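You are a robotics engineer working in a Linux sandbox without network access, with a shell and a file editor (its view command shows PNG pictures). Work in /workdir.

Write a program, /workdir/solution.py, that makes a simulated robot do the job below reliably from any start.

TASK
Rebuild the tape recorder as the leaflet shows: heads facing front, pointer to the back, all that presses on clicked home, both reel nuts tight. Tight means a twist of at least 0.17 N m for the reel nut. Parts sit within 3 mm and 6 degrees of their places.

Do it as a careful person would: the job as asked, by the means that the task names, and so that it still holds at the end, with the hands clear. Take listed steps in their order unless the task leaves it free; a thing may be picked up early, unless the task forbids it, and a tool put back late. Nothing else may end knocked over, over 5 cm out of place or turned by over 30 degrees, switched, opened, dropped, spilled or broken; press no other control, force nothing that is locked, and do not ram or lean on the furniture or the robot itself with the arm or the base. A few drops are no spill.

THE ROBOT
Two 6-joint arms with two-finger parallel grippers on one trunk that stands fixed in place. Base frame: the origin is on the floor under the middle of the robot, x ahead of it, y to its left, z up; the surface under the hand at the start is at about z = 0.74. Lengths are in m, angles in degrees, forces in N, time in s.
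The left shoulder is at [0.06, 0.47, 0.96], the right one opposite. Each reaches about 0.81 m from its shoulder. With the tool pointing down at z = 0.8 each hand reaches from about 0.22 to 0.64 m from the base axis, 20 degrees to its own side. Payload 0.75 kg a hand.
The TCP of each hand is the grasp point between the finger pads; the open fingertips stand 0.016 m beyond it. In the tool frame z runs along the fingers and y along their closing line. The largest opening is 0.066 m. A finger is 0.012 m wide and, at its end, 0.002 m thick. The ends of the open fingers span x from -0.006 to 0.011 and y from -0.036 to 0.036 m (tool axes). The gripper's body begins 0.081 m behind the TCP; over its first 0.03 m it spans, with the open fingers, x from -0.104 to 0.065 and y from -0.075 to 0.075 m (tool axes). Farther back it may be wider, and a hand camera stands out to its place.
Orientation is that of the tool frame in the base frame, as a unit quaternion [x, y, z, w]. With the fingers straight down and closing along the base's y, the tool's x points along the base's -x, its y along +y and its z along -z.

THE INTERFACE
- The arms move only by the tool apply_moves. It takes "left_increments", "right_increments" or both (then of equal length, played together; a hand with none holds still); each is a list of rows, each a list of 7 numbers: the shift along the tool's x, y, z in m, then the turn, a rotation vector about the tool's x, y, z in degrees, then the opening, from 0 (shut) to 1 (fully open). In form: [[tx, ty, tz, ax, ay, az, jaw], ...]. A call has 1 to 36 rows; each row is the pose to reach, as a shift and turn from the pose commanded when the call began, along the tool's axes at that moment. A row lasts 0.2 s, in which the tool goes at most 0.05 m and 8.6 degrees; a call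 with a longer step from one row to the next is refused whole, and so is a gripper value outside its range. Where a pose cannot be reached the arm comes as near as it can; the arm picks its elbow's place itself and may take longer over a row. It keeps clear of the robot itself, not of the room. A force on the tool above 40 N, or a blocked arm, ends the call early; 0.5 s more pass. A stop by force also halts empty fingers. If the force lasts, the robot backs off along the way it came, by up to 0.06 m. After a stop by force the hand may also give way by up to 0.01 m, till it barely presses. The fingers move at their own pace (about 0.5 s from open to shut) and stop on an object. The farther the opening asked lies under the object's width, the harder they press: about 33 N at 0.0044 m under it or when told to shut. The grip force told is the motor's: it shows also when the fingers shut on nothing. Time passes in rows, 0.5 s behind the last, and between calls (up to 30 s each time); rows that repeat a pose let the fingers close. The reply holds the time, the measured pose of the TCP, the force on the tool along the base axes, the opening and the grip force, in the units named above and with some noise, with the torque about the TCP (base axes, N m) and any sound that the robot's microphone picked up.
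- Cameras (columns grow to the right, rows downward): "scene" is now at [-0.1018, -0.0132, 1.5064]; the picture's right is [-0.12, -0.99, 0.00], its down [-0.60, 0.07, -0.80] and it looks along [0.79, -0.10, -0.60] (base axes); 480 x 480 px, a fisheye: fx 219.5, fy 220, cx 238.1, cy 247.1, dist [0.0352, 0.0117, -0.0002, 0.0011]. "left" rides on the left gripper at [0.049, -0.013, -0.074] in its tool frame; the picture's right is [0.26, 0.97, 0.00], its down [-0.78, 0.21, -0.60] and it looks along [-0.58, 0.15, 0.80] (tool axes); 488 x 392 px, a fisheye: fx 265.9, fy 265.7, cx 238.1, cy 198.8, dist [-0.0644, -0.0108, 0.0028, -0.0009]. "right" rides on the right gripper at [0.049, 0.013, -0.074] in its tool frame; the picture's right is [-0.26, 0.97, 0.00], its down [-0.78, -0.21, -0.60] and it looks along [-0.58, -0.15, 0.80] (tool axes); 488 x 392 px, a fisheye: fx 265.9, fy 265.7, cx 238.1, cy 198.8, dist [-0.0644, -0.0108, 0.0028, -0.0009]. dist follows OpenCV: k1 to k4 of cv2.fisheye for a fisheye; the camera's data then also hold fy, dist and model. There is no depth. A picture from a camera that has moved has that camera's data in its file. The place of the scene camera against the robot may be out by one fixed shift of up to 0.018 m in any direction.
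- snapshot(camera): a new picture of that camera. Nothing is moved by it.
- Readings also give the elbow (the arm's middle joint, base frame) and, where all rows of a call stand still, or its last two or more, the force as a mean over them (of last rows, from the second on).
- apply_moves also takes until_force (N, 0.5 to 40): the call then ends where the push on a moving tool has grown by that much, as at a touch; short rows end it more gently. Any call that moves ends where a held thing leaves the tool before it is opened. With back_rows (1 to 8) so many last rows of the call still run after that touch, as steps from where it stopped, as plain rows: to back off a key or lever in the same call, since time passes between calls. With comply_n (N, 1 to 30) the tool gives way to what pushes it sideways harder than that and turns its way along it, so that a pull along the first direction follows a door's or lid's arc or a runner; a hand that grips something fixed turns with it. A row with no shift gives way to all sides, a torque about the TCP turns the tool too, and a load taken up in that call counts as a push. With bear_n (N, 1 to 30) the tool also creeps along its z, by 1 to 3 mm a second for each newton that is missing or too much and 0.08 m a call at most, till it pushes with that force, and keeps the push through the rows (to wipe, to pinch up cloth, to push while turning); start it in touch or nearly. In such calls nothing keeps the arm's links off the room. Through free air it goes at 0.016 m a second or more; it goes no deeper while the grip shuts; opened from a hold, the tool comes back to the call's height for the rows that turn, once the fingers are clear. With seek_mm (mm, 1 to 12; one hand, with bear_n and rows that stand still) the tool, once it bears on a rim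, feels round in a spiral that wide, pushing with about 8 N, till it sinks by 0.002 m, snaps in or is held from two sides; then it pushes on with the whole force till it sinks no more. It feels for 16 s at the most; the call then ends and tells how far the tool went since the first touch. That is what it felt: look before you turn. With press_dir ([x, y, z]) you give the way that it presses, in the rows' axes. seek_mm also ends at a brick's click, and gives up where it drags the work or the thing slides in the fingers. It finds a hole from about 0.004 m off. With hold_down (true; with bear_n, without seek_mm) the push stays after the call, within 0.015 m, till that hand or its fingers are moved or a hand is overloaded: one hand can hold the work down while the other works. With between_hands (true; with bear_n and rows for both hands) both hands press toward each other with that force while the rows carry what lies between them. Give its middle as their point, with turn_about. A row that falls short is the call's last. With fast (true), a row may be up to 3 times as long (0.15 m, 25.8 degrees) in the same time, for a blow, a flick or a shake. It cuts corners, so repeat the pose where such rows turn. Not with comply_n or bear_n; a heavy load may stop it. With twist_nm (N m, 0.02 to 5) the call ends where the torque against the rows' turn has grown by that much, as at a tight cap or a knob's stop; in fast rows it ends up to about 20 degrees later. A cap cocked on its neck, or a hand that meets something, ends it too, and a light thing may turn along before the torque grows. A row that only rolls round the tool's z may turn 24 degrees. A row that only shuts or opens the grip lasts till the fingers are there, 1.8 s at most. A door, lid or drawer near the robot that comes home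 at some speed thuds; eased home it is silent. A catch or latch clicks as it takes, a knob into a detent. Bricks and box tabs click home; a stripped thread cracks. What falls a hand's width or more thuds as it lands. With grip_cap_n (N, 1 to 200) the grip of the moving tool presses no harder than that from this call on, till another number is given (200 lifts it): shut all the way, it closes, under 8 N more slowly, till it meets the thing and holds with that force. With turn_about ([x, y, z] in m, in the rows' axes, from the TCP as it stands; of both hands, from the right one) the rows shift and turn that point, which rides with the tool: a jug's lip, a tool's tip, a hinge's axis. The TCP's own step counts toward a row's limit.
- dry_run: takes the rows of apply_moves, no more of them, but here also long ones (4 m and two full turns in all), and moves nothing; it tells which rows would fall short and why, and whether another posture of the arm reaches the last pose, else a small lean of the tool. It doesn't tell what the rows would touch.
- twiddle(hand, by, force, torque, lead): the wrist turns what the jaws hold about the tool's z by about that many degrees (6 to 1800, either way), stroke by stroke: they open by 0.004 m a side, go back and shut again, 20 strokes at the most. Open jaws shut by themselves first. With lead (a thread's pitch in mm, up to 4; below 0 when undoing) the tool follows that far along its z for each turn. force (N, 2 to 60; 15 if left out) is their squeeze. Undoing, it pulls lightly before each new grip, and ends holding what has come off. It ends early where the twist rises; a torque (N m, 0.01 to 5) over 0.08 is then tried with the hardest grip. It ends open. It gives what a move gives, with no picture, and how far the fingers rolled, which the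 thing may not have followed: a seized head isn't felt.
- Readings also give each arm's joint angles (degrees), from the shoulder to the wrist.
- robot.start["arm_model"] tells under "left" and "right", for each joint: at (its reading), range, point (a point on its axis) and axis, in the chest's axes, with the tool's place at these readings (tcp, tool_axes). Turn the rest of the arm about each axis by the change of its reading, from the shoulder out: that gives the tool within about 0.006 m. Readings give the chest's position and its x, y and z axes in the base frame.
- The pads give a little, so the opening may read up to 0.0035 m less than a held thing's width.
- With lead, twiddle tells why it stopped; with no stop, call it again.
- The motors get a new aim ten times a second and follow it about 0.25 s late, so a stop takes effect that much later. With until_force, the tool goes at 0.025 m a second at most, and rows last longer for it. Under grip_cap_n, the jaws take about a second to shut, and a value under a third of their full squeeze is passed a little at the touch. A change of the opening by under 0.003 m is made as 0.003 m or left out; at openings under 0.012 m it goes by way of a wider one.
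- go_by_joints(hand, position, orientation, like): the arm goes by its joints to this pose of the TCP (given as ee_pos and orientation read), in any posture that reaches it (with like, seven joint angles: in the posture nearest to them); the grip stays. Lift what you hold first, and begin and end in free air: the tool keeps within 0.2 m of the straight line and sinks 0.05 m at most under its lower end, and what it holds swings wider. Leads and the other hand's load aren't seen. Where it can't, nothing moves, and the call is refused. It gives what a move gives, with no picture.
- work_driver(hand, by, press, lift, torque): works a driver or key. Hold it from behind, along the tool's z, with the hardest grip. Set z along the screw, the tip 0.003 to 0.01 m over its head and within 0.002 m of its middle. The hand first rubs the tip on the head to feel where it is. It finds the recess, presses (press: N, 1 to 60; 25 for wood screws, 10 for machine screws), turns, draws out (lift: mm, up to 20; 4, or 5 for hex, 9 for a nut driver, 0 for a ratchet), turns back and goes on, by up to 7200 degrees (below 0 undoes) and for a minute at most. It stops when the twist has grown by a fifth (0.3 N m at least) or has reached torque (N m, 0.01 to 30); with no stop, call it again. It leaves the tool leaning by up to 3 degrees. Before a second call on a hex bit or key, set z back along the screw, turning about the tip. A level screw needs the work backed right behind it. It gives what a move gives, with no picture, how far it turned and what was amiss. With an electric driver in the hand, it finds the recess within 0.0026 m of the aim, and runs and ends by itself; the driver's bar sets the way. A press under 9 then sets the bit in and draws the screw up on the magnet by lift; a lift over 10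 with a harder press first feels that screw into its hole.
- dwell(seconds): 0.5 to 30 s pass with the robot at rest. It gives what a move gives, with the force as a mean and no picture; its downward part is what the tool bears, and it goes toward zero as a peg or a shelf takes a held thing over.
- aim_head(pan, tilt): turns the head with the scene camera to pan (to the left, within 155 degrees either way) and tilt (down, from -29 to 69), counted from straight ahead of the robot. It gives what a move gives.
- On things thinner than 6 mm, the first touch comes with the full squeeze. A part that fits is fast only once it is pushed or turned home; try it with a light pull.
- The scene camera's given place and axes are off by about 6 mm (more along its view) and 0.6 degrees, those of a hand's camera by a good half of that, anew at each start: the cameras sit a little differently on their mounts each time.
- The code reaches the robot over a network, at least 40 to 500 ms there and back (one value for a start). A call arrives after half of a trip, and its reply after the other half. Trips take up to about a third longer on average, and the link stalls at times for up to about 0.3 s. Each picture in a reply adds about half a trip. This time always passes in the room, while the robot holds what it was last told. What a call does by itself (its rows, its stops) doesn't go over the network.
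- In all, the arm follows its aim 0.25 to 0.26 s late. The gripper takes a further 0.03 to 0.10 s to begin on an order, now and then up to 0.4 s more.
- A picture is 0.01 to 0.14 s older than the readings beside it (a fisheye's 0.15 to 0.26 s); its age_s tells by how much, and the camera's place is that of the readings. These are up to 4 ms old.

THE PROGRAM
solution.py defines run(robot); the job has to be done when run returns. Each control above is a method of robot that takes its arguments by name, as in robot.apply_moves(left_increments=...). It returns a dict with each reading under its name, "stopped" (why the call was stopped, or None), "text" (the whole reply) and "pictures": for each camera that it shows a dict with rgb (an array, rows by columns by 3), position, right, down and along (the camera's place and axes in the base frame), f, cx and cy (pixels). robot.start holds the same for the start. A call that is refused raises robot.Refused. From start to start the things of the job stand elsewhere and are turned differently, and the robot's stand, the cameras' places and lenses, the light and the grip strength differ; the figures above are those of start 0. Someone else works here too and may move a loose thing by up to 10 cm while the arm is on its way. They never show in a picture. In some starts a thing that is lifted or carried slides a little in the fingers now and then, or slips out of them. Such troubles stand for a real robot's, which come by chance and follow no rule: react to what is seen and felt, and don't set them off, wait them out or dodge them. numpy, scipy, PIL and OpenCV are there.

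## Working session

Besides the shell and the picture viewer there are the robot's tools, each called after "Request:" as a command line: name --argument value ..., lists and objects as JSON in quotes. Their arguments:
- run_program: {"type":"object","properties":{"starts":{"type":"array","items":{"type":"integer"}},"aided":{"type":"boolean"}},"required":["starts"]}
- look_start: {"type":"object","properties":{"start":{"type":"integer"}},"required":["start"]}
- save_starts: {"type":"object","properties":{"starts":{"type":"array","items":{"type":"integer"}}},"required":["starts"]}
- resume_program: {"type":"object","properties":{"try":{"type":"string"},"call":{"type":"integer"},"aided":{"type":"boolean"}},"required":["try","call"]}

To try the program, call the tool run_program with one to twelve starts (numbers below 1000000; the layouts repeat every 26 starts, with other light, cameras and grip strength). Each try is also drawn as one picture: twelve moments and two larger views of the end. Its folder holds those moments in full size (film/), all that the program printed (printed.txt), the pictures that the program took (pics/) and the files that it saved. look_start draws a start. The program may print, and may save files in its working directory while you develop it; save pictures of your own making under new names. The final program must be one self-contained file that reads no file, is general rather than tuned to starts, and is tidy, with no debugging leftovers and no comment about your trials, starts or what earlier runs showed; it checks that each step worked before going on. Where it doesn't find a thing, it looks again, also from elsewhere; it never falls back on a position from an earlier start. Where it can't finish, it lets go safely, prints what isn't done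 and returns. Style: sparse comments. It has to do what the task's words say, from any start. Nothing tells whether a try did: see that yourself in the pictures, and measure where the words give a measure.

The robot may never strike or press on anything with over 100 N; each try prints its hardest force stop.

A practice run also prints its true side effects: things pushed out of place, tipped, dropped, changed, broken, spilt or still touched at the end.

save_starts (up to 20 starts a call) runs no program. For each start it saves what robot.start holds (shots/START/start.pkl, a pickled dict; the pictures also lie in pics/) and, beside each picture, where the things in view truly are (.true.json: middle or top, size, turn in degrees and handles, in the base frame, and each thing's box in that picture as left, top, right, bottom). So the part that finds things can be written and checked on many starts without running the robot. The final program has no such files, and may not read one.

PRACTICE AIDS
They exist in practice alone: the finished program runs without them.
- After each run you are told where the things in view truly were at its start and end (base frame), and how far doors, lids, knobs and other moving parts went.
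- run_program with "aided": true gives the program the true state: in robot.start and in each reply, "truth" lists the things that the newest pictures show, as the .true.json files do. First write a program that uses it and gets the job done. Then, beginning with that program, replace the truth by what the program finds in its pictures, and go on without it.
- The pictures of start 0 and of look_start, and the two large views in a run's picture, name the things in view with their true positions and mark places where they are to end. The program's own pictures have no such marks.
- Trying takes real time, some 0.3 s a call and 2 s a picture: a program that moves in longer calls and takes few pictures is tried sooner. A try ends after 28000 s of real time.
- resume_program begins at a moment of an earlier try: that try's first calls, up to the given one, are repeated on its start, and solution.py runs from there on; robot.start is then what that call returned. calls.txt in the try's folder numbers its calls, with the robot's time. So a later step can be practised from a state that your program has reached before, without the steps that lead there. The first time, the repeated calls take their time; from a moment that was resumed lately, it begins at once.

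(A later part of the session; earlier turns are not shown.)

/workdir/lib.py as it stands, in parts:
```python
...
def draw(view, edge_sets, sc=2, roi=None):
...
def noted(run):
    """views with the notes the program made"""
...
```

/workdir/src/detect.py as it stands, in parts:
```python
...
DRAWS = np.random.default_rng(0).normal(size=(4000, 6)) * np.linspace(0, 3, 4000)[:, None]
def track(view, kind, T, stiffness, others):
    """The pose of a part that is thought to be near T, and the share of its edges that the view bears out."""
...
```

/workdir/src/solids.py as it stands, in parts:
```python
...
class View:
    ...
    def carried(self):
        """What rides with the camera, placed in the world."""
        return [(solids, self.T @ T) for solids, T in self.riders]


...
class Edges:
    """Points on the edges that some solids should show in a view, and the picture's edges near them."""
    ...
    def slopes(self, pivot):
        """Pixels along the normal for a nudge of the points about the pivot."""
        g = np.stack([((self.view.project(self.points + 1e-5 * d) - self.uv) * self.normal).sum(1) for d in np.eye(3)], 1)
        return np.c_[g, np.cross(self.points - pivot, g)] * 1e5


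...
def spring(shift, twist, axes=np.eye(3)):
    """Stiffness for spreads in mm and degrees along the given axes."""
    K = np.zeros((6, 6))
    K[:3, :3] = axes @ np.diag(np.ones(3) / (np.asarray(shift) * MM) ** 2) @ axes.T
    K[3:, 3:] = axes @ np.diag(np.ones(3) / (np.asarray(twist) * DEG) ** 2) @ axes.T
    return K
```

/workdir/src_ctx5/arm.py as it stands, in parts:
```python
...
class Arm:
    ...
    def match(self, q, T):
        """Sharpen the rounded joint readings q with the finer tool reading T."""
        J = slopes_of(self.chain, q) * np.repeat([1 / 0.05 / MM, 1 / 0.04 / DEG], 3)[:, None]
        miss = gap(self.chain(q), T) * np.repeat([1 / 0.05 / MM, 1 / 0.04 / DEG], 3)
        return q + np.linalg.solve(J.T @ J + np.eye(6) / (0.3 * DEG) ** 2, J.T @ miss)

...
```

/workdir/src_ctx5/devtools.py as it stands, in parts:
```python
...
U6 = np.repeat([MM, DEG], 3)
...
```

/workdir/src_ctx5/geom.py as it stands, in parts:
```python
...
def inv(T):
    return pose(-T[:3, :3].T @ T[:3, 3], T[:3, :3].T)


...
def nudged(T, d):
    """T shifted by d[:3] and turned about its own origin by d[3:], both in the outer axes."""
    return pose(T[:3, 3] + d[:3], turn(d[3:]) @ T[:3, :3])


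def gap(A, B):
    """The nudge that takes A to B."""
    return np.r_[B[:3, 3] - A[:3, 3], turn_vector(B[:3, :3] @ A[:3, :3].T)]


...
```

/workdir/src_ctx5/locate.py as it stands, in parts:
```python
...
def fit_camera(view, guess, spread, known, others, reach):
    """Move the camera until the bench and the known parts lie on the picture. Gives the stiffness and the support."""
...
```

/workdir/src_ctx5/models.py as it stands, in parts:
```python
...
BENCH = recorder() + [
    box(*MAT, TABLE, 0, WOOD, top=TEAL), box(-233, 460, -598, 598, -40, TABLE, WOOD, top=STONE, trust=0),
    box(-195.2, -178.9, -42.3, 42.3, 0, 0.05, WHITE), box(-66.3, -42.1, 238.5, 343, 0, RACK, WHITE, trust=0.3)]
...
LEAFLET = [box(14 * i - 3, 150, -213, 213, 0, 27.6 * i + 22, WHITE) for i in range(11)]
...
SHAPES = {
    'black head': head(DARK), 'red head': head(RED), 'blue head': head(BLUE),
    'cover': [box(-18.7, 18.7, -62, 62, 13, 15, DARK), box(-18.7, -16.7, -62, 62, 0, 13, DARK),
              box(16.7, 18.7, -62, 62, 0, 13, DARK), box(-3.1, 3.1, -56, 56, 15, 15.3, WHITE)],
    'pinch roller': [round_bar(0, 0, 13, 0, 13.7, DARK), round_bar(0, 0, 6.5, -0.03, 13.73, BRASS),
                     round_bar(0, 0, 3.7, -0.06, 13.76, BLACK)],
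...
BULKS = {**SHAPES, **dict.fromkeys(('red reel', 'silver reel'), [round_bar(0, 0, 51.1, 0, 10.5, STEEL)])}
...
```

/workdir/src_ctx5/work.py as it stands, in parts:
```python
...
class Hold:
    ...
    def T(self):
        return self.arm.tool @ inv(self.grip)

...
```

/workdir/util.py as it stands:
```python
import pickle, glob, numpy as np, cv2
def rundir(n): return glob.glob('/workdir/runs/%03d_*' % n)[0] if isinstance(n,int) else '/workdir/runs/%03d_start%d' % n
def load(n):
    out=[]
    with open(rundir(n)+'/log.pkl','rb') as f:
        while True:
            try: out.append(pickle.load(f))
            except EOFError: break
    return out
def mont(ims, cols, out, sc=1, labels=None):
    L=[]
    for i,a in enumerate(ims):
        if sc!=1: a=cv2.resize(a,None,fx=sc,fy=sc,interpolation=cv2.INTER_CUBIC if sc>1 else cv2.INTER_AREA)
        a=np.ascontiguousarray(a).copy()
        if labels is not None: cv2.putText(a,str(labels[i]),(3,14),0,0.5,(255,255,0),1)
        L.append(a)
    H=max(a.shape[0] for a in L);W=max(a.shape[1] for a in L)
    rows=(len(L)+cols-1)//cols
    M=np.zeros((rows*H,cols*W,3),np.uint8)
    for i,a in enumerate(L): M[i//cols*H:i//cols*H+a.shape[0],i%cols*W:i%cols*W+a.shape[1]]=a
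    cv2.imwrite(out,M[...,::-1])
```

View /workdir/v/a.png

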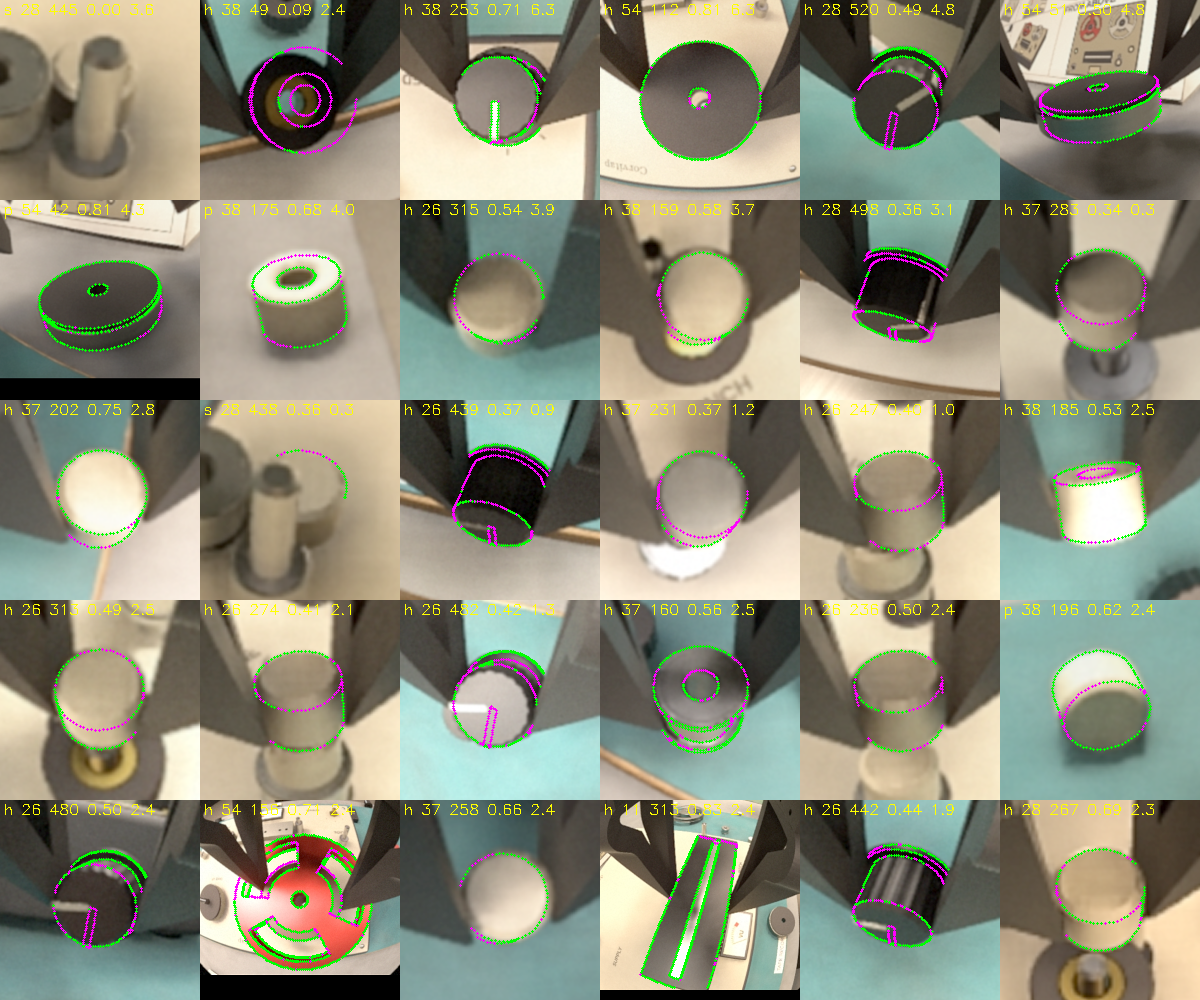

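```bash
cd /workdir; grep " look " runs/010_start54/out.txt | awk '$1>=30 && $1<=135' | cut -c1-100; echo; grep " look " runs/010_start38/out.txt | awk '($1>=168 && $1<=186) || ($1>=240 && $1<=262)' | cut -c1-100; cat > t1.py <<'E'
from t_tr import *
ims=[]
for run,ns in (((10,54),(42,112)),((10,38),(175,253))):
    for v in noted(run):
        if v.n in ns:
            oth=[(SHAPES[k],T) for k,T in v.info['parts']]+[(LEAFLET,v.info['leaflet'])]+v.carried()
            if v.info['held']: oth.append((BULKS[v.info['held'][0]],v.info['held'][1]))
            ims.append(draw(v,[Edges(v,[(BENCH,np.eye(4))],oth,4)],1.5))
mont(ims,2,'v/a.png',.9)
E
python t1.py
```

```text
31 look r sup 0.80 corr [-0.6 -1.3 -2.5  0.  -0.1  0.2]
33 look r sup 0.90 corr [-0.1 -2.5  1.2 -0.  -0.1 -0.3]
35 look r sup 0.84 corr [ 0.1  0.4 -1.3  0.4  0.3 -0.1]
37 look r sup 0.92 corr [-1.5  0.3 -0.3 -0.3  0.   0.3]
40 look r sup 0.51 corr [ 0.1  2.8 -1.9 -0.2  0.6  0.3]
42 look r sup 0.90 corr [ 1.4 -0.3  0.7  0.4 -0.5 -0.5]
51 look r sup 0.79 corr [ 0.  -0.   0.1 -0.   0.   0.1]
53 look r sup 0.66 corr [ 1.1 -2.3 -0.4 -0.2 -0.2 -0.1]
65 look r sup 0.66 corr [-0.  -0.2 -0.4  0.1 -0.1  0. ]
67 look r sup 0.70 corr [ 0.2 -0.2  0.4  0.1  0.   0. ]
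77 look r sup 0.73 corr [-0.4  0.3  0.  -0.1 -0.1  0.1]
80 look l sup 0.87 corr [-1.6  2.7  0.7  0.5  0.3  0.5]
82 look l sup 0.80 corr [ 2.4 -0.4  1.  -0.2  0.1 -0.1]
84 look l sup 0.61 corr [ 0.4 -0.7 -0.1 -0.1 -0.1  0. ]
87 look l sup 0.89 corr [-2.2  1.2 -0.5  0.3 -0.2  0.1]
89 look l sup 0.79 corr [ 1.6 -0.2  0.9 -0.2  0.2 -0. ]
91 look l sup 0.85 corr [-1.7 -0.3 -1.   0.4 -0.  -0.1]
93 look l sup 0.88 corr [ 0.6  0.1  1.3 -0.5  0.1  0. ]
95 look l sup 0.81 corr [-1.   0.3 -0.9  0.3 -0.2  0.1]
97 look l sup 0.85 corr [ 1.5 -0.3  1.  -0.1  0.1 -0. ]
99 look l sup 0.82 corr [-1.6 -0.1 -0.3  0.1 -0.  -0.2]
109 look l sup 0.78 corr [ 0.3  0.2 -0.6  0.1  0.1  0.1]
112 look l sup 0.73 corr [-1.1 -1.7  5.1 -0.6 -0.9  0. ]
125 look l sup 0.77 corr [ 0.1  0.3 -4.2  0.5  0.8 -0. ]
127 look l sup 0.81 corr [ 0.3  0.  -0.3  0.   0.1 -0.1]

169 look r sup 0.84 corr [ 0.   0.2  0.  -0.  -0.   0. ]
171 look r sup 0.73 corr [ 1.1  0.3 -0.8  0.3 -0.3  0.1]
173 look r sup 0.63 corr [ 0.2  1.1 -1.9 -0.2 -0.2  0.2]
175 look r sup 0.57 corr [-1.2 -0.7  5.3 -0.   1.3 -0.5]
183 look r sup 0.52 corr [-0.3  0.1  1.5  0.   0.3 -0.1]
185 look r sup 0.78 corr [-0.9 -0.1 -3.4  0.  -0.8  0.4]
241 look l sup 0.96 corr [ 1.1  0.  -0.2 -0.2  0.1  0.1]
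243 look l sup 0.00 corr [0. 0. 0. 0. 0. 0.]
251 look l sup 0.00 corr [0. 0. 0. 0. 0. 0.]
253 look l sup 0.88 corr [-1.2 -1.4  0.7  0.2 -0.1 -0.1]
```

View /workdir/v/a.png

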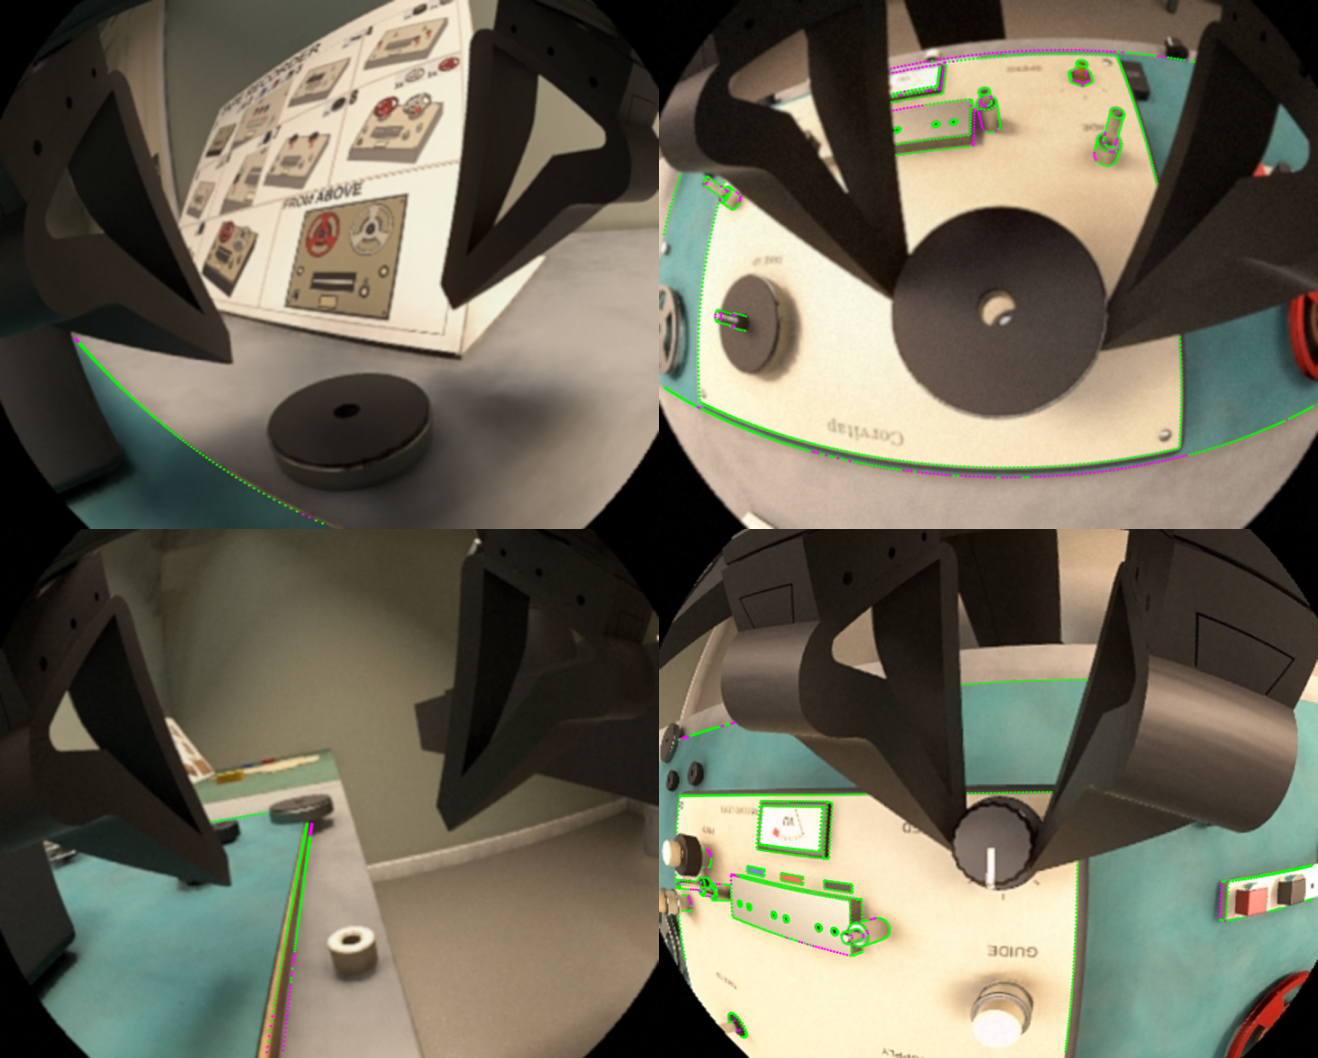

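```bash
cd /workdir; cat > t_cam.py <<'E'
from t_tr import *
import lib
G=lib.track.__globals__
def cam2(view,guess,spread,others,reach=14):
    """search over draws, then refine"""
    edges=Edges(view,[(BENCH,np.eye(4))],others+view.carried(),reach)
    if edges.weight.sum()<10: return 0
    nudges=DRAWS@np.linalg.cholesky(spread).T*.8
    near=np.pad(ndimage.grey_dilation(edges.strength,structure=[[-.75,-.2,0,-.2,-.75]]),((0,0),(1,1)))[::3]
    moved=np.clip(nudges@edges.slopes(view.T[:3,3])[::3].T+reach+1.5,0,2*reach+2).astype(int)
    shares=near[np.arange(len(near)),moved]@edges.weight[::3]/edges.weight[::3].sum()
    unlikely=.04*np.log1p((DRAWS**2).sum(1)*.64/6); T0=view.T; fits=[]
    for _ in range(3):
        k=(shares-unlikely).argmax(); shares[np.abs(moved-moved[k]).mean(1)<1.5]=0
        view.T=nudged(T0,-nudges[k]); g,s=fit_camera(view,guess,spread,[],others,5)
        d=gap(guess,view.T); fits.append((s-.04*np.log1p(d@np.linalg.inv(spread)@d/6),s,view.T))
    _,s,view.T=max(fits,key=lambda f:f[0]); return s
spread=np.linalg.inv(spring(1.15,.28))
for s in map(int,sys.argv[1:]):
    run=(10,s); corr={}
    for l in open(rundir(run)+'/out.txt'):
        m=re.match(r'(\d+) look . sup (\S+) corr \[(.*)\]',l)
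        if m: corr[int(m.group(1))]=np.array(m.group(3).split(),float)*U6
    t0=time.time();n=0
    for v in noted(run)[16:]:
        if v.n>330 or not (np.linalg.norm(corr[v.n][:3])>.0028 or v.info['support']<.68): continue
        oth=[(SHAPES[k],T) for k,T in v.info['parts'] if not v.info['held'] or k!=v.info['held'][0] or T[2,3]>.06]+[(LEAFLET,v.info['leaflet'])]
        T1=v.T
        if v.info['held']: v.riders.append((BULKS[v.info['held'][0]],inv(T1)@v.info['held'][1]))
        v.T=g=nudged(T1,-corr[v.n]); s2=cam2(v,g,spread,oth); n+=1
        d=gap(T1,v.T)/U6
        if np.linalg.norm(d[:3])>1.2 or abs(s2-v.info['support'])>.08: print(s,v.n,'sup %.2f -> %.2f'%(v.info['support'],s2),'old corr',(corr[v.n]/U6).round(1),'new',(gap(g,v.T)/U6).round(1),v.label)
    print(s,n,(time.time()-t0)/max(n,1))
E
export OMP_NUM_THREADS=1; (timeout 500 python -u t_cam.py 54 2 11 13 52 > o1.txt &  timeout 500 python -u t_cam.py 38 26 28 37 55 > o2.txt; wait); cat o1.txt o2.txt
```

```text
54 40 sup 0.51 -> 0.59 old corr [ 0.1  2.8 -1.9 -0.2  0.6  0.3] new [-0.6  1.6 -1.7 -0.1  0.6 -0.1] 
54 7 0.1444746766771589
2 2 0.16983985900878906
11 6 0.22691214084625244
13 88 sup 0.53 -> 0.58 old corr [-0.2  0.1 -0.8  0.2 -0.1 -0.1] new [-0.9  1.   0.4  0.   0.1 -0.4] 
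13 136 sup 0.00 -> 0.46 old corr [0. 0. 0. 0. 0. 0.] new [-0.6  0.5  1.   0.2  0.3 -0. ] 
13 138 sup 0.00 -> 0.45 old corr [0. 0. 0. 0. 0. 0.] new [-0.5  0.5  1.   0.2  0.3 -0.1] 
13 287 sup 0.76 -> 0.78 old corr [-2.1 -2.9 -2.2  0.   0.2 -0. ] new [-0.4 -2.3 -2.7 -0.1  0.4  0.2] 
13 290 sup 0.60 -> 0.65 old corr [-1.1  1.5  1.3  0.4  0.1 -0.1] new [-0.5  0.9 -0.2  0.3  0.3 -0.1] 
13 23 0.19564476220504098
52 83 sup 0.67 -> 0.84 old corr [-0.2  2.4 -2.2  0.5 -0.1  0.1] new [-0.3  2.7 -2.1  0.4 -0.2  0.1] 
52 87 sup 0.91 -> 0.92 old corr [ 2.9 -1.2  3.1 -0.4 -0.5  0. ] new [ 3.  -2.   2.2 -0.1 -0.6  0.1] 
52 5 0.09392299652099609
38 89 sup 0.65 -> 0.66 old corr [-0.1 -1.2  0.1  0.1 -0.1  0.3] new [-1.   1.7  0.8 -0.3 -0.  -0.5] 
38 94 sup 0.73 -> 0.75 old corr [ 2.   1.9  4.2 -0.4  0.8 -0.2] new [ 0.9  1.3  3.1 -0.3  0.2  0.1] 
38 175 sup 0.57 -> 0.70 old corr [-1.2 -0.7  5.3 -0.   1.3 -0.5] new [-0.9 -0.  -6.5  0.6 -0.7 -0.1] 
38 183 sup 0.52 -> 0.61 old corr [-0.3  0.1  1.5  0.   0.3 -0.1] new [-1.5 -0.2 -6.  -0.1 -1.5  0.3] cap
38 185 sup 0.78 -> 0.77 old corr [-0.9 -0.1 -3.4  0.  -0.8  0.4] new [ 1.9  0.3 -1.6  0.  -0.3  0.2] cap
38 243 sup 0.00 -> 0.53 old corr [0. 0. 0. 0. 0. 0.] new [-1.9 -0.4 -0.2 -0.1  0.4 -0. ] 
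38 251 sup 0.00 -> 0.37 old corr [0. 0. 0. 0. 0. 0.] new [-1.2  0.   0.  -0.   0.3 -0.4] knob
38 16 0.12506604194641113
26 139 sup 0.65 -> 0.66 old corr [ 1.1  0.1 -0.9  0.5 -0.2  0.6] new [-0.4  1.9  0.9  0.3  0.1 -0. ] 
26 153 sup 0.57 -> 0.66 old corr [ 0.2 -0.8 -0.   0.1  0.1  0.3] new [-0.4 -0.   0.  -0.   0.  -0. ] cap
26 173 sup 0.55 -> 0.76 old corr [-2.1  0.1 -0.1  0.   0.2 -0.1] new [-0.6  1.7 -0.4  0.1  0.4  0.1] 
26 10 0.2180175542831421
28 41 sup 0.64 -> 0.84 old corr [-1.4 -2.3 -0.   0.7  0.3  0.7] new [-2.9 -2.   0.8  0.8  0.5  0.2] 
28 52 sup 0.63 -> 0.64 old corr [ 3.  -0.8 -1.  -0.3 -0.6 -0. ] new [ 3.6 -0.  -1.8 -0.4 -0.7 -0.2] 
28 146 sup 0.67 -> 0.72 old corr [ 0.6  0.1  0.6 -0.   0.2  0. ] new [-0.5  0.8  1.8 -0.   0.6 -0.7] guide roller
28 183 sup 0.65 -> 0.64 old corr [-1.7  1.2 -3.3 -0.  -1.3  0.1] new [-0.5  2.7 -1.1 -0.3 -0.3 -0.5] 
28 191 sup 0.57 -> 0.65 old corr [ 0.5  0.1  0.1  0.1  0.1 -0.1] new [-2.   0.2 -2.9 -0.1 -1.4 -0.1] cap
28 12 0.18521865208943686
37 113 sup 0.60 -> 0.60 old corr [ 0.9 -1.4  1.9 -0.7  0.6 -0.3] new [-1.2 -1.4 -0.9 -0.4 -0.1 -0.3] 
37 174 sup 0.51 -> 0.63 old corr [ 0.2 -2.9  0.2 -0.3 -0.2  0.3] new [-0.2 -1.   0.6 -0.5 -0.1 -0.2] 
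37 181 sup 0.00 -> 0.53 old corr [0. 0. 0. 0. 0. 0.] new [-0.7  1.4 -0.  -0.1  0.1 -0.3] guide roller
37 249 sup 0.00 -> 0.32 old corr [0. 0. 0. 0. 0. 0.] new [ 0.6  0.1  2.7 -0.7  0.1  0.1] 
37 18 0.15857024987538657
55 85 sup 0.00 -> 0.48 old corr [0. 0. 0. 0. 0. 0.] new [-0.4 -0.  -0.5 -0.   0.5  0.3] 
55 2 0.11751842498779297
```

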